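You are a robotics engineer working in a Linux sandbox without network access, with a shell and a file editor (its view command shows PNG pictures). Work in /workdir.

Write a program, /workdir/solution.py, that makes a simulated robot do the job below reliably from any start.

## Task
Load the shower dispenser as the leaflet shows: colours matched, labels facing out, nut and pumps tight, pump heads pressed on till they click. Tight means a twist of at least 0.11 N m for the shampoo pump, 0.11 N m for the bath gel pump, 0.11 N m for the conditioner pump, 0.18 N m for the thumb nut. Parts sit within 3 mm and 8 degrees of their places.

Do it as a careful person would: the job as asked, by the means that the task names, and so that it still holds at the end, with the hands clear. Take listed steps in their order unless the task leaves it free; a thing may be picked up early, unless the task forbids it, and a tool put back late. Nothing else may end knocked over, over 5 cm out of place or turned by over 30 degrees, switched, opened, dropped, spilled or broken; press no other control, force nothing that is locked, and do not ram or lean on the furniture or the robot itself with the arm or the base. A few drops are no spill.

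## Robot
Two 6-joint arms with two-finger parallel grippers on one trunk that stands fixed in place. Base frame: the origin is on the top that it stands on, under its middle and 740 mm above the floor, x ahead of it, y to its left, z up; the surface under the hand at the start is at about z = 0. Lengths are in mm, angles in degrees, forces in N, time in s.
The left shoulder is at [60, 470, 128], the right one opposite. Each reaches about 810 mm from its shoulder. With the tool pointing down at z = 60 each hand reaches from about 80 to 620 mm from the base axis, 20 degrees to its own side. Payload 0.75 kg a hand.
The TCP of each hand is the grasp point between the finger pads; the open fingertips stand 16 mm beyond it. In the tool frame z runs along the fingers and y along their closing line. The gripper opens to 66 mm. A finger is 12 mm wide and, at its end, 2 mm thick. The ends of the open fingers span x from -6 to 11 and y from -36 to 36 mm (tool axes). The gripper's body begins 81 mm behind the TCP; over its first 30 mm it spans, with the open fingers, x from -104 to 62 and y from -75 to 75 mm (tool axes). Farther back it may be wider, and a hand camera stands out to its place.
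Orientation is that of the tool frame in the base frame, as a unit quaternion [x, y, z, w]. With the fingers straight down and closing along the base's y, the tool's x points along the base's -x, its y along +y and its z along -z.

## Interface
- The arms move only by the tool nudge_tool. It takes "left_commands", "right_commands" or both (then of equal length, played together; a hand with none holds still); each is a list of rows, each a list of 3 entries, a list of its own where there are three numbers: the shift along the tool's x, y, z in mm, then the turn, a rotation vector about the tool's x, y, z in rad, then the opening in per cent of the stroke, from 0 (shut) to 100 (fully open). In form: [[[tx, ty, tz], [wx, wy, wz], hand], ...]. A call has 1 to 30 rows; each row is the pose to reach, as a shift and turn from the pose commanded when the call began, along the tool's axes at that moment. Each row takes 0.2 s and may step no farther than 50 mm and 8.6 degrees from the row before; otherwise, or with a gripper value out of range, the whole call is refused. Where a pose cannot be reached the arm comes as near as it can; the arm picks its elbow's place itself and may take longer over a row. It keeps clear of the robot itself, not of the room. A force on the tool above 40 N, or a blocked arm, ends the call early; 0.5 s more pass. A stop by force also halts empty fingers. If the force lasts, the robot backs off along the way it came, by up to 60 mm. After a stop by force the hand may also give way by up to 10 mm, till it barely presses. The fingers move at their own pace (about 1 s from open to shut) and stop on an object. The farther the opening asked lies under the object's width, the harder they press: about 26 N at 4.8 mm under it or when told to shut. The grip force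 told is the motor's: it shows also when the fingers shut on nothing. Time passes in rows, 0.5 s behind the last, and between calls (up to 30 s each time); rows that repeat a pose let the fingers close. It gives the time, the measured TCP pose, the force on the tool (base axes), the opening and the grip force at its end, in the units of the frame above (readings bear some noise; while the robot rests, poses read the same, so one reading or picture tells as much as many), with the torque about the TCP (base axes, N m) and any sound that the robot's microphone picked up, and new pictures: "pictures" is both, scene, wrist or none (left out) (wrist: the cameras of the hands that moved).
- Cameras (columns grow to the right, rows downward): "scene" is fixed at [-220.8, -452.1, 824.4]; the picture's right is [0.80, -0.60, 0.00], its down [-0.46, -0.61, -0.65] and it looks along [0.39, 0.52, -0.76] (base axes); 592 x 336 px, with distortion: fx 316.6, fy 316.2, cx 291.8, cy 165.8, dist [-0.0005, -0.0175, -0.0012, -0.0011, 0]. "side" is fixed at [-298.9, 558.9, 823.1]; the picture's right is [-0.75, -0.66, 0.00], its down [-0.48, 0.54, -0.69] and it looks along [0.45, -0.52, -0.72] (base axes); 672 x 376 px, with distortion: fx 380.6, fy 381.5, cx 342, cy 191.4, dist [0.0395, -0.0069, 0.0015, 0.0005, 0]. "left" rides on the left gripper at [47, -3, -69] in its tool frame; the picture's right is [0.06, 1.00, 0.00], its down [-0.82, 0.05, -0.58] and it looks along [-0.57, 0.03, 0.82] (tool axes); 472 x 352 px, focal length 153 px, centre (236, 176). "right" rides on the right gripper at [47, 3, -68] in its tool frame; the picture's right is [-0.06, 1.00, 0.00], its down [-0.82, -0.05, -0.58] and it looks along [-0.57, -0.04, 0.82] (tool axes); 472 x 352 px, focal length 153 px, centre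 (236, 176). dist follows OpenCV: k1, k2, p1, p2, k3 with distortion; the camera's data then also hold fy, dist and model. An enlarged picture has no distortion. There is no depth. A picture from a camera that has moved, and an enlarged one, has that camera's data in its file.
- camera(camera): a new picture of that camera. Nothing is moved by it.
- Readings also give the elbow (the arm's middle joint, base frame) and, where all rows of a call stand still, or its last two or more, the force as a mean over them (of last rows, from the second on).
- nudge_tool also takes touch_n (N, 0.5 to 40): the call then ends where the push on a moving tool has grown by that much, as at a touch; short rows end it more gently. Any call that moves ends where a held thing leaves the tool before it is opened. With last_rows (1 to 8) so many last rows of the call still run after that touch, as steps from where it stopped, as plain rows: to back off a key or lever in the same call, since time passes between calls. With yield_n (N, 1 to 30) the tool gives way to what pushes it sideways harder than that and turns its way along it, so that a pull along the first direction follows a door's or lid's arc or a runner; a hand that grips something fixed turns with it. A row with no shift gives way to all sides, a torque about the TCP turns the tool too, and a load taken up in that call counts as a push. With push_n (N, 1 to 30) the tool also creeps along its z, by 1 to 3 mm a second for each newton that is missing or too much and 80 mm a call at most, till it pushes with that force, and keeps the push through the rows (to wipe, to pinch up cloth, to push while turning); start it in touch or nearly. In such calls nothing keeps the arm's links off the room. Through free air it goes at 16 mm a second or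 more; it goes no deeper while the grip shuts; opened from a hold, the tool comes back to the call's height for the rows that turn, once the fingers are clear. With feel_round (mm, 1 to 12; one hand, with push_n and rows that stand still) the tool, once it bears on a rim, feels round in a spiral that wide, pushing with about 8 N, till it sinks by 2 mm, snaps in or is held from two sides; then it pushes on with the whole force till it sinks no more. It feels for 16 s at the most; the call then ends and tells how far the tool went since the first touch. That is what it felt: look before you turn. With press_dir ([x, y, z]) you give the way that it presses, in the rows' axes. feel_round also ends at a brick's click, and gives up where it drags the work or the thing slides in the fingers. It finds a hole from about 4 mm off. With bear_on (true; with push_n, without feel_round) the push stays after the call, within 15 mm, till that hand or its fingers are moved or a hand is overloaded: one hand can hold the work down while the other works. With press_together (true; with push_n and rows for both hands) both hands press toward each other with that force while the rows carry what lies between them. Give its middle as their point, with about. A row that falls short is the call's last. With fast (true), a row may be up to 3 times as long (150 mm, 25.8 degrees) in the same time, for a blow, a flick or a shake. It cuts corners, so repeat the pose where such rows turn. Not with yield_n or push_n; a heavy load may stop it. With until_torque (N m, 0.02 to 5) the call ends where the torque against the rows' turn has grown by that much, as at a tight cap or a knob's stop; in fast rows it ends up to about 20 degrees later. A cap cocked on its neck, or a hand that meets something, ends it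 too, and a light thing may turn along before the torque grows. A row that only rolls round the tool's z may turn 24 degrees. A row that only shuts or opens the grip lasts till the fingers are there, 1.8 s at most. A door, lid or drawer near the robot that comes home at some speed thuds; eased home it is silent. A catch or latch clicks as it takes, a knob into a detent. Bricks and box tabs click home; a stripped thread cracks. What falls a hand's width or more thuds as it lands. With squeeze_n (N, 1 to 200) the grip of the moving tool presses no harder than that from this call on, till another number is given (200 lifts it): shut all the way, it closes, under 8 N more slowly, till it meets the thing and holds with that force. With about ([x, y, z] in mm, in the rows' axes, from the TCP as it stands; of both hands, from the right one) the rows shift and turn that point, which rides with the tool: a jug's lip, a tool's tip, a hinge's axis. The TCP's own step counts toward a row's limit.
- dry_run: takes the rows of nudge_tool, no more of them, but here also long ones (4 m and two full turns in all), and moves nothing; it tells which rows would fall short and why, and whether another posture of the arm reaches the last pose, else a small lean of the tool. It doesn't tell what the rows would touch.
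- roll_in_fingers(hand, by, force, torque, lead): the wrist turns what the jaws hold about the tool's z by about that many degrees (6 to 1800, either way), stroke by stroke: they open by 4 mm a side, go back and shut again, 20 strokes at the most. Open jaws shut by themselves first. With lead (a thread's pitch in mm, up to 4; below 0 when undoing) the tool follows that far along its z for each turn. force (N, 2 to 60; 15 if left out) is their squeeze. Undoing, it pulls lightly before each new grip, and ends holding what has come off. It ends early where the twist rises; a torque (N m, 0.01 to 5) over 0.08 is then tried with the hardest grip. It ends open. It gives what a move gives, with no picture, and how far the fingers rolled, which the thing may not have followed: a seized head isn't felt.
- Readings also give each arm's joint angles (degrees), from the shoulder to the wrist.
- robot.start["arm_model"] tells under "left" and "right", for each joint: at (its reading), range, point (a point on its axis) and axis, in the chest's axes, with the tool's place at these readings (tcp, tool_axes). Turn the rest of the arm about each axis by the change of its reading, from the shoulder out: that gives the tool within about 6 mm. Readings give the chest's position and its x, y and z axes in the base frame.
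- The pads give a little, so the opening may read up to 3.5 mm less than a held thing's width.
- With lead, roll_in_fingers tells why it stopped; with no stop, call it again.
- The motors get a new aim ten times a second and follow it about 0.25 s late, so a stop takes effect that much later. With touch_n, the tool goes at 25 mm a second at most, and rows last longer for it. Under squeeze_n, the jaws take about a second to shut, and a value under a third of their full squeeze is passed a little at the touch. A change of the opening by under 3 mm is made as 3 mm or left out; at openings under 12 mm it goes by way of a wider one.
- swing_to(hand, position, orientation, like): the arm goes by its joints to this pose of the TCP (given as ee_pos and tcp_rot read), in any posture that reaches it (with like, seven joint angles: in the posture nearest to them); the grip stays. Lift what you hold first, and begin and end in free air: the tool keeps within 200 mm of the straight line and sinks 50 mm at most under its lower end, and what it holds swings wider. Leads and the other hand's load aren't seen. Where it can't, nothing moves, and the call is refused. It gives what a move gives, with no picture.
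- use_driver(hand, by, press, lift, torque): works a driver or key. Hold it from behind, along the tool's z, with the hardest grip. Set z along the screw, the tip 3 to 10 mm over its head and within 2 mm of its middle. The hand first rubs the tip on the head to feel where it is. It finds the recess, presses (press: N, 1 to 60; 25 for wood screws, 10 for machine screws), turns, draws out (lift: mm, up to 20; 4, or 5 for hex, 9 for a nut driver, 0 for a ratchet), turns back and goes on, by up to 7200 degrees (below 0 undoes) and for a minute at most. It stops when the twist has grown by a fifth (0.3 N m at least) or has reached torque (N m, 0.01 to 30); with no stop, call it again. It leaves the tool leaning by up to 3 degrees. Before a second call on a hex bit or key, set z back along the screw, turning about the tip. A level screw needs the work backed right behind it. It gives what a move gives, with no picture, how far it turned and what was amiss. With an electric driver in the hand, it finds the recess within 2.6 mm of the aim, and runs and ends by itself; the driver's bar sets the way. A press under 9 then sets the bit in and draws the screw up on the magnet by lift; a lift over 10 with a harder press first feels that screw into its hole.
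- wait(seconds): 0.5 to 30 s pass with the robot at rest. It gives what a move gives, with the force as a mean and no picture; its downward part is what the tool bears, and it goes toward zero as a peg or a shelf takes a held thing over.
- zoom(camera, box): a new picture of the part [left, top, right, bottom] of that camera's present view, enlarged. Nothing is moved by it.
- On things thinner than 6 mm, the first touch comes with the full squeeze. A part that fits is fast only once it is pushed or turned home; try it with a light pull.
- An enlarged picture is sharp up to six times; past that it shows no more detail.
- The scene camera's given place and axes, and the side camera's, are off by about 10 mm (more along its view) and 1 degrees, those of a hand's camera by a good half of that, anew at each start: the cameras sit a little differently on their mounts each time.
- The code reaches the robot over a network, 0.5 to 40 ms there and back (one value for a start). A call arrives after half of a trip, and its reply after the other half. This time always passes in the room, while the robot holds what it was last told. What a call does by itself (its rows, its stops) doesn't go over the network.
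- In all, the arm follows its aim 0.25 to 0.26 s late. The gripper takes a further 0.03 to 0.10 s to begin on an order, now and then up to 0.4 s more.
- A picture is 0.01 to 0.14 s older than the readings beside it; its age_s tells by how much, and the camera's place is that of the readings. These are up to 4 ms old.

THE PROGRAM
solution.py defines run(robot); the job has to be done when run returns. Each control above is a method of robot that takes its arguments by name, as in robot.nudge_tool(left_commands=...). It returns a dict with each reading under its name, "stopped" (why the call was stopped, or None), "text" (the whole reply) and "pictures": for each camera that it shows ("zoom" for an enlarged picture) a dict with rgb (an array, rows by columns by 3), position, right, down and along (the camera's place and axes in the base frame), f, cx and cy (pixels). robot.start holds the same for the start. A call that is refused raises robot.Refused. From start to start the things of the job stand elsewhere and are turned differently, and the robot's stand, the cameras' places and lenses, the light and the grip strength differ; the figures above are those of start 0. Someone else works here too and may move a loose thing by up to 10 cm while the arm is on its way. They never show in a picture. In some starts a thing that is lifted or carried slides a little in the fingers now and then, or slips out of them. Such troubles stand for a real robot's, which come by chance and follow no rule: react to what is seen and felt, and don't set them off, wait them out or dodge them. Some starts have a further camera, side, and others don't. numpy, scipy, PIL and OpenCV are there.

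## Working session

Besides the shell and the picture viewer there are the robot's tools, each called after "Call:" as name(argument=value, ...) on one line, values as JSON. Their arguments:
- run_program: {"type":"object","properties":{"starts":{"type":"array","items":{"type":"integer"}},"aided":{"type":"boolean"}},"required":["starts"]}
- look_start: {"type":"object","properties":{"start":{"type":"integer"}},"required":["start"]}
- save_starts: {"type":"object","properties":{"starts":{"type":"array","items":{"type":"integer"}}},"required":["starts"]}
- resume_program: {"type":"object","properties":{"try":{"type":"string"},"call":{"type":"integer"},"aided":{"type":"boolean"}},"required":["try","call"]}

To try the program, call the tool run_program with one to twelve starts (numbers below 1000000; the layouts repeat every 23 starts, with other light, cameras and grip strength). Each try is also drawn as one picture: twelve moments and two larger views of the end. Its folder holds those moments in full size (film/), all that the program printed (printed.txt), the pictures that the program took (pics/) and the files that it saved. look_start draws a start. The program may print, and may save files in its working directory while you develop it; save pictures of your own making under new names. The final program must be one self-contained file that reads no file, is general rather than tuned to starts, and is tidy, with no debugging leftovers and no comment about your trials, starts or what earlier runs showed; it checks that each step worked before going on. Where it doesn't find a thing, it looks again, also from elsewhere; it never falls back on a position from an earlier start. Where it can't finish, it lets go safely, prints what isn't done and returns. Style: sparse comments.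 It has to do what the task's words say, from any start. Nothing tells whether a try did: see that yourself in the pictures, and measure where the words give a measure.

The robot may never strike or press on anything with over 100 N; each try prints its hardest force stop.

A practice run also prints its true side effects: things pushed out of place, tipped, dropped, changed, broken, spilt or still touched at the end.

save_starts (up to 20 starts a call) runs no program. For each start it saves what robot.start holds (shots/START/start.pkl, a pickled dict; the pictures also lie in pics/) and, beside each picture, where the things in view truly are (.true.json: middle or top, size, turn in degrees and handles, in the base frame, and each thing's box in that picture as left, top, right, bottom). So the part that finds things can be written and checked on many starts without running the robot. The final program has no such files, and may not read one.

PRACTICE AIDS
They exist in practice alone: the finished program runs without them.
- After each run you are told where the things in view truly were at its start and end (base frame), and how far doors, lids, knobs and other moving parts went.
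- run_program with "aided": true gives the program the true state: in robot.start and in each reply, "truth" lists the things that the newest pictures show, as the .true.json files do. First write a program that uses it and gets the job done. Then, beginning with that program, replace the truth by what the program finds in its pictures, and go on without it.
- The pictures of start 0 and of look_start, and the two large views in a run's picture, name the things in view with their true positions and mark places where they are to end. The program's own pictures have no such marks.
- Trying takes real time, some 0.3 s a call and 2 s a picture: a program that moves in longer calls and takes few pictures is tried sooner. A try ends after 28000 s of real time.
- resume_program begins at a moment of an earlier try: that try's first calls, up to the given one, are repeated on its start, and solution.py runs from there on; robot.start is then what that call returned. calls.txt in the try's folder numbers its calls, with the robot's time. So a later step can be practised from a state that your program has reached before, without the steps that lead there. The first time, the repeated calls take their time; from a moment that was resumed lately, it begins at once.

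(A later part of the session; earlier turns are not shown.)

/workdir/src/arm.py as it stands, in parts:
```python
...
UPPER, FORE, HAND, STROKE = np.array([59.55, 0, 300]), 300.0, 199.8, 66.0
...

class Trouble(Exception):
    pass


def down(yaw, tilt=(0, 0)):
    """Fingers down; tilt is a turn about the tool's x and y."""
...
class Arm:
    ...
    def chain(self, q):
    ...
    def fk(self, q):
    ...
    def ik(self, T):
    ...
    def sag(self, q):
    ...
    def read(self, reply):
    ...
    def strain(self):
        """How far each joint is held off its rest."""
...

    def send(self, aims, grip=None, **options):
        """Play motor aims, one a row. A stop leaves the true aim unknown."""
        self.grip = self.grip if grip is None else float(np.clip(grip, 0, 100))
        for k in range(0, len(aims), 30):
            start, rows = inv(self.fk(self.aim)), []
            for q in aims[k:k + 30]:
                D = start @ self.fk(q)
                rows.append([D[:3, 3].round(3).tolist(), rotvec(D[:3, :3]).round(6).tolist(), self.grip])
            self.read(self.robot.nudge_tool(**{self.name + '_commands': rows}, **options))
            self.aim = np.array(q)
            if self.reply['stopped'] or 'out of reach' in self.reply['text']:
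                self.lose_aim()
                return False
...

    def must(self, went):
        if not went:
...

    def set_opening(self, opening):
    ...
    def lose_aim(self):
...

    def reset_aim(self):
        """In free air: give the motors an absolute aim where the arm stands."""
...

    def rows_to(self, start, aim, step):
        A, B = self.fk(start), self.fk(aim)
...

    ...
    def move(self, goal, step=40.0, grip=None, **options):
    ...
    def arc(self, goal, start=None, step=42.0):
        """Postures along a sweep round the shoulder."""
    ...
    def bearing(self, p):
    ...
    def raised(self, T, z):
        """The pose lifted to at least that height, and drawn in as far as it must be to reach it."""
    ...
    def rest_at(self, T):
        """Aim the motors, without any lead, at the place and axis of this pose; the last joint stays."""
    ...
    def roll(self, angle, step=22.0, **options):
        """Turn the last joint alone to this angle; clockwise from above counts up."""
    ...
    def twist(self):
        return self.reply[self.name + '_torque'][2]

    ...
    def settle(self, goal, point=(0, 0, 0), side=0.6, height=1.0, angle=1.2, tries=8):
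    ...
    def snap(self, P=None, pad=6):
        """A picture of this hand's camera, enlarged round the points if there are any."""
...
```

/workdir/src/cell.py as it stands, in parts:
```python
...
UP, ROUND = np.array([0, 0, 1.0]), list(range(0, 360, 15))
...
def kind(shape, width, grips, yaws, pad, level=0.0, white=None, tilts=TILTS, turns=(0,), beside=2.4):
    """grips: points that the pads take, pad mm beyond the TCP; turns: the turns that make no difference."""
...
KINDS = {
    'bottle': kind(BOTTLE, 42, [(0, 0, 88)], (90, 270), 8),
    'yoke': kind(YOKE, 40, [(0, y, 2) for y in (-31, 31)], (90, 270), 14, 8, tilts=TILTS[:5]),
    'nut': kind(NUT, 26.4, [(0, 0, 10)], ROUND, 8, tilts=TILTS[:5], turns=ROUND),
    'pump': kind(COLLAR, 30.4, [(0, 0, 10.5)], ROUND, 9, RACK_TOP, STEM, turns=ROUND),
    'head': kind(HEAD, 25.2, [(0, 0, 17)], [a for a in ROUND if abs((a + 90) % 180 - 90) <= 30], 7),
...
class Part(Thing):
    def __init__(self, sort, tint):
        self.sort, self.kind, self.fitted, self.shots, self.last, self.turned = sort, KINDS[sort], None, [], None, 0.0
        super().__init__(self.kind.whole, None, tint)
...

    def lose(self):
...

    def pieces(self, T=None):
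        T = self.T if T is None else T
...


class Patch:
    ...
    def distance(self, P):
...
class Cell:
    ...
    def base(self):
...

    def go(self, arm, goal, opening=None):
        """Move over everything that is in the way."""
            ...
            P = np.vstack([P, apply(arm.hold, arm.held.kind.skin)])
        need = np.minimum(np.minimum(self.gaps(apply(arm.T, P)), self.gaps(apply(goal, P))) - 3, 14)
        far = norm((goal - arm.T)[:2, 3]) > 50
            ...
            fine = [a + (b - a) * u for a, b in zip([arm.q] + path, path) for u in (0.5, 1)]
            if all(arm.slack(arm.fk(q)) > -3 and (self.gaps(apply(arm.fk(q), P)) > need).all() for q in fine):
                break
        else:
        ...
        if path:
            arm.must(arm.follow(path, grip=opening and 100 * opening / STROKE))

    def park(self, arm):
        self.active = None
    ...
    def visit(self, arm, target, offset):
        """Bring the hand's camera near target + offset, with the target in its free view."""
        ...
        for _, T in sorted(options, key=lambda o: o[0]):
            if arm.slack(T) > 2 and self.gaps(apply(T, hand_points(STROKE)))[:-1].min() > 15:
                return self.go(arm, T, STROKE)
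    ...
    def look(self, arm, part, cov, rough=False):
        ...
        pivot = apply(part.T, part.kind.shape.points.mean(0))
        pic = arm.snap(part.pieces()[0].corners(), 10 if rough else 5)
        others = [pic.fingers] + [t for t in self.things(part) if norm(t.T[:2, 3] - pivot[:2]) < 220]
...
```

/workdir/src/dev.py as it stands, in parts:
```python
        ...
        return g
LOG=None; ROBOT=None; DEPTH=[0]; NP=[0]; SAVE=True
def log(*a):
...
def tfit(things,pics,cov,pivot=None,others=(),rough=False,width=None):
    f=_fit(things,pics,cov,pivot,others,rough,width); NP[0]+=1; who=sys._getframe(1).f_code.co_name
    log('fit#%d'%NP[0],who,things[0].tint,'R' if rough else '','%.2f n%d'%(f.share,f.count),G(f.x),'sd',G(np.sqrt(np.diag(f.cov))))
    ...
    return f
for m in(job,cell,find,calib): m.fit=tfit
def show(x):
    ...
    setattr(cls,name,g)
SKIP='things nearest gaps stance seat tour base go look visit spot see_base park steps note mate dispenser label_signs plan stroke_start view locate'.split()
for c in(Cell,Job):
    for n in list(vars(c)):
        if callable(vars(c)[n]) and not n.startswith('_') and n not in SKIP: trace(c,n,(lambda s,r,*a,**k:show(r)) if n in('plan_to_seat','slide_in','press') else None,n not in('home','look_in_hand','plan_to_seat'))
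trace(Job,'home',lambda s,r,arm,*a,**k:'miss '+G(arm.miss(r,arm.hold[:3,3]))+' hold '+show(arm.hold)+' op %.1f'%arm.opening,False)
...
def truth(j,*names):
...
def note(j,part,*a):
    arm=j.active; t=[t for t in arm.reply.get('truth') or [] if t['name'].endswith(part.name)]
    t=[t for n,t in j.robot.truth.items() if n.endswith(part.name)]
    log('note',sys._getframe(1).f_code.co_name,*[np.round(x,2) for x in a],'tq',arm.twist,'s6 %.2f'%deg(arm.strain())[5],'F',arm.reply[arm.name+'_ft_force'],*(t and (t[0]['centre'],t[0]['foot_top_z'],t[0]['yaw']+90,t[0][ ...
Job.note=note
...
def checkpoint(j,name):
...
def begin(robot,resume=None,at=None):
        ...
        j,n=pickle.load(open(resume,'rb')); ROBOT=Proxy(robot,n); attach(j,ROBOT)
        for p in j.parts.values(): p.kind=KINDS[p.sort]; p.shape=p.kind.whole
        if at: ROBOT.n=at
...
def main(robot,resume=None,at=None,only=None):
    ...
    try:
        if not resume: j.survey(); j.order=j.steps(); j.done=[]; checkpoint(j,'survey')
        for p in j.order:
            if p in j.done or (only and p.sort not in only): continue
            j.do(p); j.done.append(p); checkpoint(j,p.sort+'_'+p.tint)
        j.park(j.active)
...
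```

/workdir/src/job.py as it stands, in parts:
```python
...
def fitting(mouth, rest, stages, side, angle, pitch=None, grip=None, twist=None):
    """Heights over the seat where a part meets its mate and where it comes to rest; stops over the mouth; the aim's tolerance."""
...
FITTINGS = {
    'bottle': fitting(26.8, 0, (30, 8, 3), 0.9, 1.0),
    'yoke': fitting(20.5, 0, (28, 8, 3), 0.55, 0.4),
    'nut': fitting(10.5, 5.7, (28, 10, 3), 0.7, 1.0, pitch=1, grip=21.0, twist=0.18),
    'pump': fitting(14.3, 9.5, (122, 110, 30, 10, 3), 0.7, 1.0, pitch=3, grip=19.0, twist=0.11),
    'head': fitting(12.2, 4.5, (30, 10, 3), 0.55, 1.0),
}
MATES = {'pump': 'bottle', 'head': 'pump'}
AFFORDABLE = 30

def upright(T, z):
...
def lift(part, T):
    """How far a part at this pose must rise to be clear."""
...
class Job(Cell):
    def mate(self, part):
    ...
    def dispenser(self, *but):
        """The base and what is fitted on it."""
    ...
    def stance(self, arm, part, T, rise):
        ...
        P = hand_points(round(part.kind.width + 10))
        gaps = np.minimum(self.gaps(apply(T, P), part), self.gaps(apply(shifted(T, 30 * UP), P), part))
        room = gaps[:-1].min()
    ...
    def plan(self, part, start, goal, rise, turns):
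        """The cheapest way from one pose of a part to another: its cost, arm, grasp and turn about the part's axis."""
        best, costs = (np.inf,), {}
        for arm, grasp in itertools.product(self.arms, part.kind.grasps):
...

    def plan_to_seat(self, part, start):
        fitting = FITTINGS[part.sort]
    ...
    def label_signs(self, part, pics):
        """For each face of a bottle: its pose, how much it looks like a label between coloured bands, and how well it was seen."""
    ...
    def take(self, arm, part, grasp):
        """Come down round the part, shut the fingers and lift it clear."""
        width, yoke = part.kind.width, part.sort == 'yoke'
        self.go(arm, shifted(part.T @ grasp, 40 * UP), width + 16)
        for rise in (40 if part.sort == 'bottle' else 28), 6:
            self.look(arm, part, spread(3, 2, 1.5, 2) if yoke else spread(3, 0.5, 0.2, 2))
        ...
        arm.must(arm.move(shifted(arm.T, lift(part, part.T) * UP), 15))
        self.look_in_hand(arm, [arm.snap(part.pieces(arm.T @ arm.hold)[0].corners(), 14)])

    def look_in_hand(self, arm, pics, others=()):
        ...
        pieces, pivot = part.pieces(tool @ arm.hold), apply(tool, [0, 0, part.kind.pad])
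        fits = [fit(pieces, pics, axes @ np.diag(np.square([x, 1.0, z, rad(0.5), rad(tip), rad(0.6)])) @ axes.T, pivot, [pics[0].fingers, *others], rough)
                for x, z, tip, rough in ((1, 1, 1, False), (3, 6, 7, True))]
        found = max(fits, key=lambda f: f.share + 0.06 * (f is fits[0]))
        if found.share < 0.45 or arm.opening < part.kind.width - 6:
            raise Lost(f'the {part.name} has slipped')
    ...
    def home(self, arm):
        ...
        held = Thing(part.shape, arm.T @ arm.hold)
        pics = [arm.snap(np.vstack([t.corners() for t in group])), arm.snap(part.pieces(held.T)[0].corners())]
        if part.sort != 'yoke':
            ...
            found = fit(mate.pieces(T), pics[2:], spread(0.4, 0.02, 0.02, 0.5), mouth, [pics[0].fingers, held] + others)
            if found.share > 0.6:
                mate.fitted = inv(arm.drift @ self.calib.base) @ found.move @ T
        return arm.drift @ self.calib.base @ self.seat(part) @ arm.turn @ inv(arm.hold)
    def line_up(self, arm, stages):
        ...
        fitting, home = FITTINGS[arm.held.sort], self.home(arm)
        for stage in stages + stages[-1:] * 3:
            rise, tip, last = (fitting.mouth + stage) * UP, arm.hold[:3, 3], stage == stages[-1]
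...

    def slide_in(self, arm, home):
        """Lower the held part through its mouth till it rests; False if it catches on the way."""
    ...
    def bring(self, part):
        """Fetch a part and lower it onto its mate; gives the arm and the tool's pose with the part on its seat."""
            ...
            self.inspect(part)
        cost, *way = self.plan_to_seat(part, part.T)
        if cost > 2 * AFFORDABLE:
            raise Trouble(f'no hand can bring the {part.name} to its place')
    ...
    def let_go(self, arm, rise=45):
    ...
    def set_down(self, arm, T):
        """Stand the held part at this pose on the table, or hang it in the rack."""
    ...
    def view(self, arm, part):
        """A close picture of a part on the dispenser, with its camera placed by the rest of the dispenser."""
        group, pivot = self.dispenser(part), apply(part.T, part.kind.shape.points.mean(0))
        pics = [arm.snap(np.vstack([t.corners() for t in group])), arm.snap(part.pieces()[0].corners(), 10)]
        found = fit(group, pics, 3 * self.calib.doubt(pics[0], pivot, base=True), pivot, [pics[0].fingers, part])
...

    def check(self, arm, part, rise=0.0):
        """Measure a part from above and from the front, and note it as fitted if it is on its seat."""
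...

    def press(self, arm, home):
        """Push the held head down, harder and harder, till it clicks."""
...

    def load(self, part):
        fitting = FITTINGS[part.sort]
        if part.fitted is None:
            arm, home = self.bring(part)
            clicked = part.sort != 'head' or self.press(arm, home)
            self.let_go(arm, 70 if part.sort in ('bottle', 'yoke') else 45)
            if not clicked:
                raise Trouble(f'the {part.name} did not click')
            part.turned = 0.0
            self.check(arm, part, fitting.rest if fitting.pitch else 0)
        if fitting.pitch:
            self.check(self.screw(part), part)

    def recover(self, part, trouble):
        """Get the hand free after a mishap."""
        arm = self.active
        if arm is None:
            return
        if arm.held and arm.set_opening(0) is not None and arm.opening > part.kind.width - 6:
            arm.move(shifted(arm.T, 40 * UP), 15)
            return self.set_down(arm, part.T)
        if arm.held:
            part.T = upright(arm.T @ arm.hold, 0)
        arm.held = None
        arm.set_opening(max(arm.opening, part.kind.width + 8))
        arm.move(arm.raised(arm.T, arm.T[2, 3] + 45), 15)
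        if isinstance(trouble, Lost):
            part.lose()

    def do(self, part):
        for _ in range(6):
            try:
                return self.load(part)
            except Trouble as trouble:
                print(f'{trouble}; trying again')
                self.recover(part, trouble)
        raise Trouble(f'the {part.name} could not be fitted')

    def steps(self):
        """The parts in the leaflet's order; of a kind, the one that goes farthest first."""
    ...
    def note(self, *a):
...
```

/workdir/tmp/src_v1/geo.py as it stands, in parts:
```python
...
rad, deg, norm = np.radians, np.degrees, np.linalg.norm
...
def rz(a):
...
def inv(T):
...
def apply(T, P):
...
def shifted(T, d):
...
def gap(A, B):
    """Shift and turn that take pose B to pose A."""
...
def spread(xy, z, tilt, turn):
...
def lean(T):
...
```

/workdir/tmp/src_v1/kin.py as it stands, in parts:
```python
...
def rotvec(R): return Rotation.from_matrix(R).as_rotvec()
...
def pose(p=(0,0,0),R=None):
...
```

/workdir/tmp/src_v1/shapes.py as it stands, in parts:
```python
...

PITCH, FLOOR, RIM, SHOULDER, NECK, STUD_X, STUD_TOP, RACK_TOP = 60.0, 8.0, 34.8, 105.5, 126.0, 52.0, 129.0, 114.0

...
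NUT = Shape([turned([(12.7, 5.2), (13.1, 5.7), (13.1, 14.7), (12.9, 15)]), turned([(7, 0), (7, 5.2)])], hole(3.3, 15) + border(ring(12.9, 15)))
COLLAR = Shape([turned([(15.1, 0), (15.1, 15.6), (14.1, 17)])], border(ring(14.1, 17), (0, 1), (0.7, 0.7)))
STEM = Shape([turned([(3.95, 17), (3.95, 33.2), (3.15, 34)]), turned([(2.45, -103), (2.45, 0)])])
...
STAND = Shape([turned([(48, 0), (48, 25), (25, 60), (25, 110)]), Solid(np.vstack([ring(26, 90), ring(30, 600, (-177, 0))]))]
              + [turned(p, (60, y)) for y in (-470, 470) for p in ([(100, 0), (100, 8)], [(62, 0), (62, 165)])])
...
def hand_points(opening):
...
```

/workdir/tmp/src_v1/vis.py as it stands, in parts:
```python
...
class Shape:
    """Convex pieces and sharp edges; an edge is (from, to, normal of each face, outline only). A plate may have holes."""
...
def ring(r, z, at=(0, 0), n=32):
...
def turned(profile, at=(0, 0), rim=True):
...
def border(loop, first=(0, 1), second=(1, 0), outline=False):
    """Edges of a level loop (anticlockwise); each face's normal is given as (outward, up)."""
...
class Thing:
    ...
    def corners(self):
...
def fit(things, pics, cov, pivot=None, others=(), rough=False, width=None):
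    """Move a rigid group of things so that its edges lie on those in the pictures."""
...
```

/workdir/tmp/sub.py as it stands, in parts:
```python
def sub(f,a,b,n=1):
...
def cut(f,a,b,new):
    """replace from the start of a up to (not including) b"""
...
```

```bash
cd /workdir; cp -r src tmp/src_bak_$(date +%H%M); python - <<'E'
import sys; sys.path.insert(0,'tmp')
from sub import *
sub('shapes.py','129.0, 114.0','129.0, 112.3')
cut('shapes.py','COLLAR = ','RACK = ','''COLLAR = Shape([turned([(15.5, 0), (15.6, 16.4), (14.58, 17.6)])], border(ring(14.58, 17.6), (0, 1), (0.7, 0.7)))
STEM = Shape([turned([(4.06, 17.6), (4.06, 34.7), (3.03, 35.7)]), turned([(7.54, -18.3), (7.54, 0)]), turned([(2.47, -102.3), (2.47, -18.3)])],
             border(ring(3.03, 35.7, n=16), (0, 1), (0.7, 0.7)))
''')
sub('cell.py',"kind(COLLAR, 30.4,","kind(COLLAR, 31,")
sub('cell.py',"""    def pieces(self, T=None):""","""    def focus(self, T=None):
        \"\"\"The points that a close picture should take in.\"\"\"
        P = self.shape.points
        return apply(self.T if T is None else T, P[P[:, 2] >= 0])

    def pieces(self, T=None):""")
sub('cell.py',"arm.snap(part.pieces()[0].corners(), 10 if rough else 5)","arm.snap(part.focus(), 10 if rough else 5)")
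sub('cell.py',"self.shots, self.last, self.turned = sort, KINDS[sort], None, [], None, 0.0","self.shots, self.last, self.turned, self.tried = sort, KINDS[sort], None, [], None, 0.0, []")
sub('cell.py','''    def go(self, arm''','''    def room(self, arm, T, P, *but):
        """The same for points that ride with the tool at this pose; the forearm counts against the robot's stand."""
        gaps, joints = self.gaps(apply(T, P), *but), arm.chain(arm.ik(T))[2]
        gaps[0] = min(gaps[0], STAND.distance(np.linspace(joints[2], joints[3], 12)).min() - 38)
        return gaps

    def go(self, arm''')
sub('cell.py',"np.minimum(self.gaps(apply(arm.T, P)), self.gaps(apply(goal, P)))","np.minimum(self.room(arm, arm.T, P), self.room(arm, goal, P))")
sub('cell.py',"(self.gaps(apply(arm.fk(q), P)) > need)","(self.room(arm, arm.fk(q), P) > need)")
sub('cell.py',"self.gaps(apply(T, hand_points(STROKE)))[:-1]","self.room(arm, T, hand_points(STROKE))[:-1]")
sub('cell.py',"""grip=opening and 100 * opening / STROKE))
""","""grip=opening and 100 * opening / STROKE))
            arm.confirm_aim()
""")
cut('arm.py','    def send(','    def must(','''    def rows(self, aims):
        start = inv(self.fk(self.aim))
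        return {self.name + '_commands': [[D[:3, 3].round(3).tolist(), rotvec(D[:3, :3]).round(6).tolist(), self.grip]
                                          for D in (start @ self.fk(q) for q in aims)]}

    def send(self, aims, grip=None, **options):
        """Play motor aims, one a row. A stop leaves the true aim unknown."""
        self.grip = self.grip if grip is None else float(np.clip(grip, 0, 100))
        for k in range(0, len(aims), 30):
            self.read(self.robot.nudge_tool(**self.rows(aims[k:k + 30]), **options))
            self.aim = np.array(aims[k:k + 30][-1])
            if self.reply['stopped'] or 'out of reach' in self.reply['text']:
                self.lose_aim()
                return False
        return True

    def reaches(self, T):
        """Whether the robot, which keeps clear of its own body, lets the hand come down to this pose."""
        way = self.arc(self.raised(T, 260))
        way = way[::1 + len(way) // 28] + way[-1:] + [self.ik(shifted(T, [0, 0, -5]))]
        return 'no clear posture' not in self.robot.dry_run(**self.rows([q - self.offset - self.sag(q) for q in way]))['text']

''')
cut('arm.py','    def reset_aim(','    def rows_to(','''    def confirm_aim(self):
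        """In free air: give the motors their aim as an absolute pose, since the rows only add up."""
        T = self.fk(self.aim)
        try:
            self.read(self.robot.swing_to(hand=self.name, position=T[:3, 3].round(2).tolist(), like=np.insert(deg(self.aim), 2, 0).tolist(),
                                          orientation=Rotation.from_matrix(T[:3, :3]).as_quat().round(6).tolist()))
            self.lost = False
        except self.robot.Refused:
            self.lost = True

    def reset_aim(self):
        if self.lost:
            self.lose_aim()
            self.confirm_aim()

''')
sub('job.py',"fitting(14.3, 9.5, (122, 110, 30, 10, 3), 0.7, 1.0, pitch=3, grip=19.0","fitting(15.6, 9.6, (120, 108, 24, 3), 0.7, 1.0, pitch=3, grip=20.5")
sub('job.py',"fitting(12.2, 4.5,","fitting(12.5, 4.5,")
sub('job.py',"np.minimum(self.gaps(apply(T, P), part), self.gaps(apply(shifted(T, 30 * UP), P), part))","np.minimum(self.room(arm, T, P, part), self.room(arm, shifted(T, 30 * UP), P, part))")
cut('job.py','        best, costs = (np.inf,), {}','    def plan_to_seat','''        costs, turns = {}, [pose(R=rz(rad(a))) for a in turns]

        def key(arm, T):
            return arm.name, (np.round(T, 2) + 0.0).tobytes()

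        def stance(arm, T, rise):
            if key(arm, T) not in costs:
                costs[key(arm, T)] = self.stance(arm, part, T, rise)
            return costs[key(arm, T)]

        while True:
            best = 2 * AFFORDABLE, None, None, None
            for arm, grasp in itertools.product(self.arms, part.kind.grasps):
                cost = ((180 - lean(grasp)) / 14) ** 2 + sum(3 for a, T in part.tried if a is arm and norm(gap(T, start @ grasp)[3:]) < 0.3)
                if cost < best[0]:
                    cost += stance(arm, start @ grasp, lift(part, start))
                for turn in turns if cost < best[0] else ():
                    if cost + stance(arm, goal @ turn @ grasp, rise) < best[0]:
                        best = cost + stance(arm, goal @ turn @ grasp, rise), arm, grasp, turn
            _, arm, grasp, turn = best
            barred = [T for T in (start @ grasp, goal @ turn @ grasp) if not arm.reaches(T)] if arm else []
            if not barred:
                return best
            costs.update({key(arm, T): np.inf for T in barred})

''')
sub('job.py',"        if cost > 2 * AFFORDABLE:","        if way[0] is None:")
sub('job.py',"cost, *way = self.plan_to_seat(part, part.T)","_, *way = self.plan_to_seat(part, part.T)")
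sub('job.py',"""        width, yoke = part.kind.width, part.sort == 'yoke'
""","""        width, yoke = part.kind.width, part.sort == 'yoke'
        part.tried.append((arm, part.T @ grasp))
""")
sub('job.py',"arm.snap(part.pieces(arm.T @ arm.hold)[0].corners(), 14)","arm.snap(part.focus(arm.T @ arm.hold), 14)",2)
sub('job.py',"arm.snap(part.pieces(held.T)[0].corners())","arm.snap(part.focus(held.T))")
sub('job.py',"arm.snap(part.pieces()[0].corners(), 10)","arm.snap(part.focus(), 10)")
sub('job.py',"            if found.share > 0.6:\n                mate.fitted","            if found.share > 0.6 and found.count > 100:\n                mate.fitted")
cut('job.py','        for stage in stages + stages[-1:] * 3:','    def slide_in','''        for stage in stages:
            rise, slack = (fitting.mouth + stage) * UP, 1 if stage == stages[-1] else 1.5
            for _ in range(4):
                tip = arm.hold[:3, 3]
                if abs(arm.miss(shifted(home, rise), tip)[2]) > 3:
                    arm.must(arm.move(shifted(home, rise), 12))
                arm.settle(shifted(home, rise), tip, 0.8 * slack * fitting.side, 1.2 * slack ** 2, slack * fitting.angle)
                home = self.home(arm)
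                miss = arm.miss(shifted(home, rise), tip)
                if norm(miss[:2]) < slack ** 2 * fitting.side and deg(norm(miss[3:])) < 1.5 * slack * fitting.angle:
                    break
        return home

''')
E
grep -n "def bring" -A22 src/job.py | head -30
```

```text
246:    def bring(self, part):
247-        """Fetch a part and lower it onto its mate; gives the arm and the tool's pose with the part on its seat."""
248-        self.locate(part)
249-        self.inspect(part)
250-        if self.plan_to_seat(part, part.T)[0] > AFFORDABLE:
251-            self.relay(part)
252-            self.inspect(part)
253-        _, *way = self.plan_to_seat(part, part.T)
254-        if way[0] is None:
255-            raise Trouble(f'no hand can bring the {part.name} to its place')
256-        (arm, grasp, arm.turn), fitting = way, FITTINGS[part.sort]
257-        self.take(arm, part, grasp)
258-        self.go(arm, shifted(self.calib.base @ self.seat(part) @ arm.turn @ inv(arm.hold), (fitting.mouth + fitting.stages[0]) * UP))
259-        arm.drift, arm.heard, stages = pose(), '', fitting.stages[1:]
260-        for _ in range(4):
261-            home = self.line_up(arm, stages)
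262-            if self.slide_in(arm, home):
263-                return arm, home
264-            arm.must(arm.move(shifted(home, (fitting.mouth + 8) * UP), 6))
265-            stages = stages[-1:]
266-        raise Trouble(f'the {part.name} does not go in')
267-
268-    def let_go(self, arm, rise=45):
```

```bash
cd /workdir; python - <<'E'
import sys; sys.path.insert(0,'tmp')
from sub import *
sub('job.py',"slack ** 2 * fitting.side","slack * fitting.side")
sub('arm.py',"        return self.reply[self.name + '_torque'][2]","        return self.side * deg(self.strain()[5]) * WRIST_STIFFNESS")
sub('arm.py',"/ 1000\n\n\nclass Trouble","/ 1000\nWRIST_STIFFNESS = 0.157  # N m per degree\n\n\nclass Trouble")
open('src/vis.py','a').write('''

def refit(things, pics, near, wide, pivot, others):
    """Fit things that are most likely near their given pose, but may have moved."""
    close, far = fit(things, pics, near, pivot, others), fit(things, pics, wide, pivot, others, True)
    return far if far.share > close.share + 0.06 else close
''')
cut('job.py',"        fits = [fit(pieces, pics, axes","        if found.share < 0.45 or arm.opening","""        near, wide = (axes @ np.diag(np.square([x, 1.0, z, rad(0.5), rad(tip), rad(0.6)])) @ axes.T for x, z, tip in ((1, 1, 1), (3, 6, 7)))
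        found = refit(pieces, pics, near, wide, pivot, [pics[0].fingers, *others])
""")
cut('job.py',"    def check(self","    def press(self",'''    def measure(self, arm, part, rise):
        """Look at a part on the dispenser from above and from the front; gives its pose in the base's frame."""
        part.fitted = shifted(self.seat(part), rise * UP)
        others, turn = self.dispenser(part), 0.1 if len(part.kind.turns) > 1 else 2
        part.shots = [self.view(arm, part)]
        self.visit(arm, apply(part.T, [0, 0, part.kind.shape.points[:, 2].mean()]), self.calib.base[:3, :3] @ [-105, 0, 150])
        part.shots.append(self.view(arm, part))
        found = refit(part.pieces(), part.shots, spread(1, 2, 1, turn), spread(3, 6, 5, 3 * turn), None, others)
        self.note(part, found.share, *np.split(gap(inv(self.calib.base) @ found.move @ part.T, self.seat(part)) * [1, 1, 1, 57, 57, 57], 2))
        if found.share < 0.45:
            raise (Trouble if part.turned > ENGAGED else Lost)(f'the {part.name} is not to be seen on the dispenser')
        return inv(self.calib.base) @ found.move @ part.T

    def check(self, arm, part, rise=0.0, play=2.2):
        """Note a part as fitted if it is so high over its seat."""
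        T = self.measure(arm, part, rise)
        miss = gap(T, part.fitted)
        if part.turned < ENGAGED and (norm(miss[:2]) > 2.6 or abs(miss[2]) > play or deg(norm(miss[3:])) > 6):
            part.fitted, part.T = None, self.calib.base @ T
            raise Trouble(f'the {part.name} is not on its seat')
        if part.sort == 'bottle':
            _, signs, seen = self.label_signs(part, part.shots)
            if seen[0] and signs[0] < 0.05:
                part.fitted = None
                raise Trouble(f'the label of the {part.name} does not face out')
        part.fitted = upright(T, part.fitted[2, 3])

    # ------------------------------------------------------------ screwing and pressing

    def height(self, part):
        """How far over its seat a threaded part stands, by the count of its turns."""
        thread = FITTINGS[part.sort]
        return max(0, thread.rest - thread.pitch * part.turned / 360) if thread.pitch else 0

    def screw_grip(self, arm, part, frame=pose()):
        p = apply(frame @ self.calib.base @ self.seat(part), (FITTINGS[part.sort].grip + self.height(part)) * UP)
        return pose(p, frame[:3, :3] @ down(arm.bearing(p)))

    def regrip(self, arm, part, angle):
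        """Open, wind the wrist to the angle and take the part afresh."""
        grip = self.screw_grip(arm, part, arm.drift)
        arm.set_opening(part.kind.width + 8)
        arm.reset_aim()
        arm.must(arm.rest_at(grip) and arm.roll(angle))
        arm.set_opening(0)
        if abs(arm.opening - part.kind.width + 1) > 3:
            raise Trouble(f'the fingers missed the {part.name}')
        return grip

    def stroke(self, arm, part):
        """Turn the part on as far as the wrist goes; False if it stalls."""
        grip, start = self.regrip(arm, part, -150), arm.rolled
        arm.rest_at(shifted(grip, -(2 + FITTINGS[part.sort].pitch / 2) * UP))
        went = arm.roll(150, 20, until_torque=0.13)
        part.turned += max(0, arm.rolled - start)
        self.note(part, went, part.turned)
        return went and arm.rest_at(self.screw_grip(arm, part, arm.drift))

    def bear(self, arm, twist):
        """Turn on in small steps; True once the wrist has borne the twist at two steps running."""
        borne = 0
        for angle in arm.rolled + np.arange(4, 49, 4):
            arm.must(arm.roll(angle))
            borne = borne + 1 if arm.twist > twist else 0
            self.note(arm.held, angle)
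            if borne == 2:
                return True
        return False

    def holds(self, arm, part):
        """Whether a stalled part stays firm. Short of its seat, it is backed off and tried with the hand bearing another way."""
        firm = max(0.21, FITTINGS[part.sort].twist + 0.06)
        for k in range(17 if self.height(part) > 1 else 1):
            if k % 4 == 0:
                grip = self.regrip(arm, part, -90 + 40 * (k // 4))
            stall = arm.rolled
            if k % 4:
                arm.must(arm.roll(stall - 20 - 2 * k) and arm.rest_at(shifted(grip, rz(2.4 * k) @ [6, 0, 0])) and arm.roll(stall - 12))
            if not self.bear(arm, firm):
                part.turned += arm.rolled - stall
                arm.rest_at(grip)
                return False
        return True

    def screw(self, part):
        """Turn a part that sits on its thread; gives the arm, and whether the part came tight."""
        thread = FITTINGS[part.sort]
        arm = min(self.arms, key=lambda a: self.stance(a, part, self.screw_grip(a, part), 45) - 0.2 * (a is self.active))
        for rise in 45, 12:
            self.go(arm, shifted(self.screw_grip(arm, part), rise * UP), part.kind.width + 10)
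            self.view(arm, part)
        grip, tight = self.screw_grip(arm, part, arm.drift), False
        arm.settle(shifted(grip, 12 * UP), side=1, height=2, tries=4)
        arm.must(arm.move(grip, 6))
        arm.settle(grip, side=0.6, angle=1)
        while not tight and part.turned < 360 * thread.rest / thread.pitch + 900:
            tight = not self.stroke(arm, part) and self.holds(arm, part)
        arm.set_opening(part.kind.width + 8)
        arm.must(arm.move(shifted(arm.T, 45 * UP), 15))
        return arm, tight

    def tighten(self, part):
        """Screw a part down and see that it is."""
        thread, (arm, tight) = FITTINGS[part.sort], self.screw(part)
        T, seat = self.measure(arm, part, self.height(part) if tight else thread.rest), self.seat(part)
        height = T[2, 3] - seat[2, 3]
        part.turned, part.fitted = 360 * max(0, thread.rest - height) / thread.pitch, upright(T, seat[2, 3])
        if height > thread.rest - 1:
            part.fitted, part.T, part.turned = None, self.calib.base @ T, 0.0
            raise Trouble(f'the {part.name} does not take its thread')
        if height > 1.3 or not tight:
            raise Trouble(f'the {part.name} is not tight')

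''')
sub('job.py',"AFFORDABLE = 30","AFFORDABLE, ENGAGED = 30, 100")
cut('job.py',"    def load(self","    def steps(self",'''    def load(self, part):
        arm, clicked = self.active, True
        if part.fitted is None:
            arm, home = self.bring(part)
            clicked = part.sort != 'head' or self.press(arm, home)
            self.let_go(arm, 70 if part.sort in ('bottle', 'yoke') else 45)
        self.check(arm, part, self.height(part), 2.2 if clicked else 1.0)
        if FITTINGS[part.sort].pitch:
            self.tighten(part)

    def recover(self, part, trouble):
        """Get the hand free after a mishap."""
        arm = self.active
        if arm is None:
            return
        if arm.held and arm.set_opening(0) is not None and arm.opening > part.kind.width - 6:
            arm.move(shifted(arm.T, 40 * UP), 15)
            return self.set_down(arm, part.T)
        if arm.held:
            part.T = upright(arm.T @ arm.hold, 0)
        arm.held = None
        arm.set_opening(max(arm.opening, part.kind.width + 8))
        arm.move(arm.raised(arm.T, arm.T[2, 3] + 45), 15)
        if isinstance(trouble, Lost):
            part.lose()

    def do(self, part):
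        trouble = None
        for _ in range(8):
            try:
                if trouble:
                    self.recover(part, trouble)
                return self.load(part)
            except Trouble as new:
                print(f'{new}; trying again')
                trouble = new
        raise Trouble(f'the {part.name} could not be fitted')

''')
sub('dev.py',"plan stroke_start view locate","plan regrip view locate room height screw_grip bear")
sub('dev.py',"""    arm=j.active; t=[t for t in arm.reply.get('truth') or [] if t['name'].endswith(part.name)]
    t=[t for n,t in j.robot.truth.items() if n.endswith(part.name)]""","""    arm=j.active
    t=[t for n,t in j.robot.truth.items() if part and n.endswith(part.name)]""")
sub('dev.py',"""'tq',arm.twist,'s6 %.2f'%deg(arm.strain())[5]""","""'tq',arm.reply[arm.name+'_torque'][2],'tw %.2f'%arm.twist""")
sub('dev.py',"for m in(job,cell,find,calib): m.fit=tfit","for m in(job,cell,find,calib,vis): m.fit=tfit")
sub('dev.py',"who=sys._getframe(1).f_code.co_name","who=sys._getframe(1).f_code.co_name; who=sys._getframe(2).f_code.co_name if who=='refit' else who")
sub('dev.py',"for p in j.parts.values(): p.kind=KINDS[p.sort]; p.shape=p.kind.whole","for p in j.parts.values(): p.kind=KINDS[p.sort]; p.shape=p.kind.whole; p.tried=getattr(p,'tried',[])")
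sub('dev.py',"in('plan_to_seat','slide_in','press')","in('plan_to_seat','slide_in','press','holds','screw')")
sub('dev.py',"j.done.append(p); checkpoint(j,p.sort+'_'+p.tint)","j.done.append(p); log('== done',p.name); CK and checkpoint(j,p.sort+'_'+p.tint)")
sub('dev.py',"j.done=[]; checkpoint(j,'survey')","j.done=[]; CK and checkpoint(j,'survey')")
sub('dev.py',"SAVE=True","SAVE=True; CK=True")
E
cat > tmp/wrap.py <<'E'
import sys; sys.path.insert(0,'/workdir/src')
import dev
from dev import *
dev.SAVE=1; dev.FINELOG=False
def run(robot):
    main(robot)
E
cp tmp/wrap.py solution.py; cat tmp/t_plan.py; python -c "
import sys; sys.path.insert(0,'src'); import dev"
```

```text
import sys,json,glob,pickle,time; sys.path[:0]=['src','.','tmp']
from job import *
NAMES={v:k for k,v in COLOURS.items()}
def world(s):
    T={}
    for f in glob.glob(f'shots/{s}/**/*.true.json',recursive=True):
        for t in json.load(open(f))['things']: T[t['name']]=t
    j=Job(SimpleNamespace(start=pickle.load(open(f'shots/{s}/start.pkl','rb'))))
    pp=T['conditioner pump']; yaw=rad(pp['yaw']+90)
    j.calib.x[24:]=*(np.array(pp['centre'])+rz(yaw)@[-60,270,0])[:2],yaw
    j.pocket=dict(green=60,orange=0,pink=-60)
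    for (sort,tint),p in j.parts.items():
        n={'bottle':f'square {COLOURS.get(tint)} bottle','pump':f'{COLOURS.get(tint)} pump','head':f'{COLOURS.get(tint)} pump head','yoke':'locking yoke','nut':'thumb nut'}[sort]
        if n not in T: print(s,'missing',n); continue
        t=T[n]; R=rz(rad(t['yaw']+90)); c=np.array(t['centre'])
        p.T=pose(c-R@{'bottle':[0,0,63],'pump':[0,0,-35],'head':[-10.6,0,10.5],'yoke':[22,0,2.5],'nut':[0,0,7.5]}[sort],R)
    j.fixed.append(Thing(RACK,pose([*pp['centre'][:2],0],rz(yaw)),'wood'))
    return j
if __name__=='__main__':
  for s in map(int,sys.argv[1:]) if sys.argv[1:] else range(23):
    j=world(s); out=[]; t0=time.time()
    for p in j.steps():
        if p.T is None: continue
        c,*w=j.plan_to_seat(p,p.T); out.append('%s%s:%s%d/%.0f'%(p.tint[0].upper(),p.sort[0],w and w[0].name[0],w and 180-lean(w[1]) or 0,c))
        if c>AFFORDABLE:
            j.take=lambda *a:None; j.set_down=lambda arm,T:out.append('relay%s'%T[:2,3]); j.relay(p)
        p.fitted=j.seat(p)
    print(s,' '.join(out),'%.0fs'%(time.time()-t0),flush=True)
```

Call:
run_program(starts=[3,7,10,14,22,0], aided=true)

```text
start 3: the program ran to its end; ended at 9 s after 10 calls; force stops 0; side effects: none; picture: runs/027_start3/film.png
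truly, at the start (base frame, mm): square shampoo bottle middle [152.0, 173.0, 63.0], turned -119.0 degrees; square bath gel bottle middle [226.0, 123.0, 63.0], turned -98.0 degrees; square conditioner bottle middle [163.0, 255.0, 63.0], turned -66.0 degrees; locking yoke middle [50.0, 251.0, 16.0], turned -84.0 degrees; thumb nut middle [69.0, -159.0, 8.0], turned -102.0 degrees; shampoo pump middle [220.0, -382.0, 79.0], turned -90.0 degrees; bath gel pump middle [220.0, -258.0, 79.0], turned -90.0 degrees; conditioner pump middle [220.0, -320.0, 79.0], turned -90.0 degrees; shampoo pump head middle [76.0, -323.0, 11.0], turned -93.0 degrees; bath gel pump head middle [149.0, -317.0, 11.0], turned -95.0 degrees; conditioner pump head middle [149.0, -263.0, 11.0], turned -91.0 degrees
truly, at the end (base frame, mm): square shampoo bottle middle [152.0, 173.0, 63.0], turned -119.0 degrees; square bath gel bottle middle [226.0, 123.0, 63.0], turned -98.0 degrees; square conditioner bottle middle [163.0, 255.0, 63.0], turned -66.0 degrees; locking yoke middle [50.0, 251.0, 16.0], turned -84.0 degrees; thumb nut middle [69.0, -159.0, 8.0], turned -102.0 degrees; shampoo pump middle [220.0, -382.0, 79.0], turned -90.0 degrees; bath gel pump middle [220.0, -258.0, 79.0], turned -90.0 degrees; conditioner pump middle [220.0, -320.0, 79.0], turned -90.0 degrees; shampoo pump head middle [76.0, -323.0, 11.0], turned -93.0 degrees; bath gel pump head middle [149.0, -317.0, 11.0], turned -95.0 degrees; conditioner pump head middle [149.0, -263.0, 11.0], turned -91.0 degrees; leaflet middle [396.0, 10.0, 133.0], turned -100.0 degrees
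c/dev.py", line 44, in g
    try: r=f(self,*a,**k)
           ~^^^^^^^^^^^^^
  File "/workdir/src/cell.py", line 115, in go
    raise Trouble('there is no free way')
arm.Trouble: there is no free way
 real 9 in calls 9 16:23:11

start 7: the program ran to its end; ended at 9 s after 10 calls; force stops 0; side effects: none; picture: runs/027_start7/film.png
truly, at the start (base frame, mm): square shampoo bottle middle [182.0, 196.0, 63.0], turned -72.0 degrees; square bath gel bottle middle [111.0, 126.0, 63.0], turned -88.0 degrees; square conditioner bottle middle [262.0, 213.0, 63.0], turned -81.0 degrees; locking yoke middle [-6.0, 184.0, 11.0], turned -94.0 degrees; thumb nut middle [4.0, -117.0, 8.0], turned -92.0 degrees; shampoo pump middle [220.0, -382.0, 79.0], turned -90.0 degrees; bath gel pump middle [220.0, -258.0, 79.0], turned -90.0 degrees; conditioner pump middle [220.0, -320.0, 79.0], turned -90.0 degrees; shampoo pump head middle [38.0, -187.0, 11.0], turned -95.0 degrees; bath gel pump head middle [12.0, -285.0, 11.0], turned -95.0 degrees; conditioner pump head middle [46.0, -235.0, 11.0], turned -97.0 degrees
truly, at the end (base frame, mm): square shampoo bottle middle [182.0, 196.0, 63.0], turned -72.0 degrees; square bath gel bottle middle [111.0, 126.0, 63.0], turned -88.0 degrees; square conditioner bottle middle [262.0, 213.0, 63.0], turned -81.0 degrees; locking yoke middle [-6.0, 184.0, 11.0], turned -94.0 degrees; thumb nut middle [4.0, -117.0, 8.0], turned -92.0 degrees; shampoo pump middle [220.0, -382.0, 79.0], turned -90.0 degrees; bath gel pump middle [220.0, -258.0, 79.0], turned -90.0 degrees; conditioner pump middle [220.0, -320.0, 79.0], turned -90.0 degrees; shampoo pump head middle [38.0, -187.0, 11.0], turned -95.0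 degrees; bath gel pump head middle [12.0, -285.0, 11.0], turned -95.0 degrees; conditioner pump head middle [46.0, -235.0, 11.0], turned -97.0 degrees; leaflet middle [453.0, 48.0, 133.0], turned -99.0 degrees
c/dev.py", line 44, in g
    try: r=f(self,*a,**k)
           ~^^^^^^^^^^^^^
  File "/workdir/src/cell.py", line 115, in go
    raise Trouble('there is no free way')
arm.Trouble: there is no free way
 real 9 in calls 8 16:23:10

start 10: the program ran to its end; ended at 16 s after 14 calls; force stops 0; side effects: none; picture: runs/027_start10/film.png
truly, at the start (base frame, mm): square shampoo bottle middle [98.0, -320.0, 63.0], turned 116.0 degrees; square bath gel bottle middle [-29.0, -128.0, 63.0], turned 75.0 degrees; square conditioner bottle middle [-5.0, -273.0, 63.0], turned 124.0 degrees; locking yoke middle [231.0, -340.0, 17.0], turned 82.0 degrees; thumb nut middle [318.0, 40.0, 8.0], turned 126.0 degrees; shampoo pump middle [80.0, 282.0, 79.0], turned 90.0 degrees; bath gel pump middle [80.0, 158.0, 79.0], turned 90.0 degrees; conditioner pump middle [80.0, 220.0, 79.0], turned 90.0 degrees; shampoo pump head middle [246.0, 96.0, 11.0], turned 82.0 degrees; bath gel pump head middle [167.0, 251.0, 11.0], turned 88.0 degrees; conditioner pump head middle [204.0, 152.0, 11.0], turned 84.0 degrees
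truly, at the end (base frame, mm): square shampoo bottle middle [98.0, -320.0, 63.0], turned 116.0 degrees; square bath gel bottle middle [-29.0, -128.0, 63.0], turned 75.0 degrees; square conditioner bottle middle [-5.0, -273.0, 63.0], turned 124.0 degrees; locking yoke middle [231.0, -340.0, 17.0], turned 82.0 degrees; thumb nut middle [318.0, 40.0, 8.0], turned 126.0 degrees; shampoo pump middle [80.0, 282.0, 79.0], turned 90.0 degrees; bath gel pump middle [80.0, 158.0, 79.0], turned 90.0 degrees; conditioner pump middle [80.0, 220.0, 79.0], turned 90.0 degrees; shampoo pump head middle [246.0, 96.0, 11.0], turned 82.0 degrees; bath gel pump head middle [167.0, 251.0, 11.0], turned 88.0 degrees; conditioner pump head middle [204.0, 152.0, 11.0], turned 84.0 degrees
c/dev.py", line 44, in g
    try: r=f(self,*a,**k)
           ~^^^^^^^^^^^^^
  File "/workdir/src/cell.py", line 115, in go
    raise Trouble('there is no free way')
arm.Trouble: there is no free way
 real 16 in calls 15 16:23:17

start 14: the program ran to its end; ended at 9 s after 10 calls; force stops 0; side effects: none; picture: runs/027_start14/film.png
truly, at the start (base frame, mm): square shampoo bottle middle [160.0, 238.0, 63.0], turned -100.0 degrees; square bath gel bottle middle [214.0, 164.0, 63.0], turned -113.0 degrees; square conditioner bottle middle [70.0, 331.0, 63.0], turned -89.0 degrees; locking yoke middle [60.0, 182.0, 17.0], turned -91.0 degrees; thumb nut middle [80.0, -158.0, 8.0], turned -61.0 degrees; shampoo pump middle [220.0, -382.0, 79.0], turned -90.0 degrees; bath gel pump middle [220.0, -258.0, 79.0], turned -90.0 degrees; conditioner pump middle [220.0, -320.0, 79.0], turned -90.0 degrees; shampoo pump head middle [10.0, -322.0, 11.0], turned -118.0 degrees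; bath gel pump head middle [90.0, -350.0, 11.0], turned -94.0 degrees; conditioner pump head middle [-1.0, -120.0, 11.0], turned -102.0 degrees; leaflet middle [433.0, -107.0, 133.0], turned -75.0 degrees
truly, at the end (base frame, mm): square shampoo bottle middle [160.0, 238.0, 63.0], turned -100.0 degrees; square bath gel bottle middle [214.0, 164.0, 63.0], turned -113.0 degrees; square conditioner bottle middle [70.0, 331.0, 63.0], turned -89.0 degrees; locking yoke middle [60.0, 182.0, 17.0], turned -91.0 degrees; thumb nut middle [80.0, -158.0, 8.0], turned -61.0 degrees; shampoo pump middle [220.0, -382.0, 79.0], turned -90.0 degrees; bath gel pump middle [220.0, -258.0, 79.0], turned -90.0 degrees; conditioner pump middle [220.0, -320.0, 79.0], turned -90.0 degrees; shampoo pump head middle [10.0, -322.0, 11.0], turned -118.0 degrees; bath gel pump head middle [90.0, -350.0, 11.0], turned -94.0 degrees; conditioner pump head middle [-1.0, -120.0, 11.0], turned -102.0 degrees; leaflet middle [433.0, -107.0, 133.0], turned -75.0 degrees
c/dev.py", line 44, in g
    try: r=f(self,*a,**k)
           ~^^^^^^^^^^^^^
  File "/workdir/src/cell.py", line 115, in go
    raise Trouble('there is no free way')
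arm.Trouble: there is no free way
 real 8 in calls 7 16:23:36

start 22: the program ran to its end; ended at 12 s after 10 calls; force stops 0; side effects: none; picture: runs/027_start22/film.png
truly, at the start (base frame, mm): square shampoo bottle middle [149.0, 283.0, 63.0], turned -77.0 degrees; square bath gel bottle middle [201.0, 202.0, 63.0], turned -103.0 degrees; square conditioner bottle middle [252.0, 396.0, 63.0], turned -86.0 degrees; locking yoke middle [17.0, 247.0, 19.0], turned -71.0 degrees; thumb nut middle [159.0, -148.0, 8.0], turned -103.0 degrees; shampoo pump middle [220.0, -332.0, 79.0], turned -90.0 degrees; bath gel pump middle [220.0, -208.0, 79.0], turned -90.0 degrees; conditioner pump middle [220.0, -270.0, 79.0], turned -90.0 degrees; shampoo pump head middle [66.0, -126.0, 11.0], turned -54.0 degrees; bath gel pump head middle [86.0, -352.0, 11.0], turned -84.0 degrees; conditioner pump head middle [66.0, -220.0, 11.0], turned -68.0 degrees; leaflet middle [443.0, 12.0, 133.0], turned -109.0 degrees
truly, at the end (base frame, mm): square shampoo bottle middle [149.0, 283.0, 63.0], turned -77.0 degrees; square bath gel bottle middle [201.0, 202.0, 63.0], turned -103.0 degrees; square conditioner bottle middle [252.0, 396.0, 63.0], turned -86.0 degrees; locking yoke middle [17.0, 247.0, 19.0], turned -71.0 degrees; thumb nut middle [159.0, -148.0, 8.0], turned -103.0 degrees; shampoo pump middle [220.0, -332.0, 79.0], turned -90.0 degrees; bath gel pump middle [220.0, -208.0, 79.0], turned -90.0 degrees; conditioner pump middle [220.0, -270.0, 79.0], turned -90.0 degrees; shampoo pump head middle [66.0, -126.0, 11.0], turned -54.0 degrees; bath gel pump head middle [86.0, -352.0, 11.0], turned -84.0 degrees; conditioner pump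 head middle [66.0, -220.0, 11.0], turned -68.0 degrees; leaflet middle [443.0, 12.0, 133.0], turned -109.0 degrees
c/dev.py", line 44, in g
    try: r=f(self,*a,**k)
           ~^^^^^^^^^^^^^
  File "/workdir/src/cell.py", line 115, in go
    raise Trouble('there is no free way')
arm.Trouble: there is no free way
 real 12 in calls 11 16:23:11

start 0: the program ran to its end; ended at 15 s after 14 calls; force stops 0; side effects: none; picture: runs/027_start0/film.png
truly, at the start (base frame, mm): square shampoo bottle middle [197.0, 319.0, 63.0], turned -106.0 degrees; square bath gel bottle middle [268.0, 210.0, 63.0], turned -94.0 degrees; square conditioner bottle middle [291.0, 431.0, 63.0], turned -105.0 degrees; locking yoke middle [20.0, 231.0, 3.0], turned -62.0 degrees; thumb nut middle [153.0, -97.0, 8.0], turned -104.0 degrees; shampoo pump middle [220.0, -282.0, 79.0], turned -90.0 degrees; bath gel pump middle [220.0, -158.0, 79.0], turned -90.0 degrees; conditioner pump middle [220.0, -220.0, 79.0], turned -90.0 degrees; shampoo pump head middle [29.0, -199.0, 11.0], turned -122.0 degrees; bath gel pump head middle [-16.0, -275.0, 11.0], turned -129.0 degrees; conditioner pump head middle [137.0, -191.0, 11.0], turned -110.0 degrees; leaflet middle [464.0, 78.0, 133.0], turned -88.0 degrees
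truly, at the end (base frame, mm): square shampoo bottle middle [197.0, 319.0, 63.0], turned -106.0 degrees; square bath gel bottle middle [268.0, 210.0, 63.0], turned -94.0 degrees; square conditioner bottle middle [291.0, 431.0, 63.0], turned -105.0 degrees; locking yoke middle [20.0, 231.0, 3.0], turned -62.0 degrees; thumb nut middle [153.0, -97.0, 8.0], turned -104.0 degrees; shampoo pump middle [220.0, -282.0, 79.0], turned -90.0 degrees; bath gel pump middle [220.0, -158.0, 79.0], turned -90.0 degrees; conditioner pump middle [220.0, -220.0, 79.0], turned -90.0 degrees; shampoo pump head middle [29.0, -199.0, 11.0], turned -122.0 degrees; bath gel pump head middle [-16.0, -275.0, 11.0], turned -129.0 degrees; conditioner pump head middle [137.0, -191.0, 11.0], turned -110.0 degrees
c/dev.py", line 44, in g
    try: r=f(self,*a,**k)
           ~^^^^^^^^^^^^^
  File "/workdir/src/cell.py", line 115, in go
    raise Trouble('there is no free way')
arm.Trouble: there is no free way
 real 13 in calls 12 16:23:38
```

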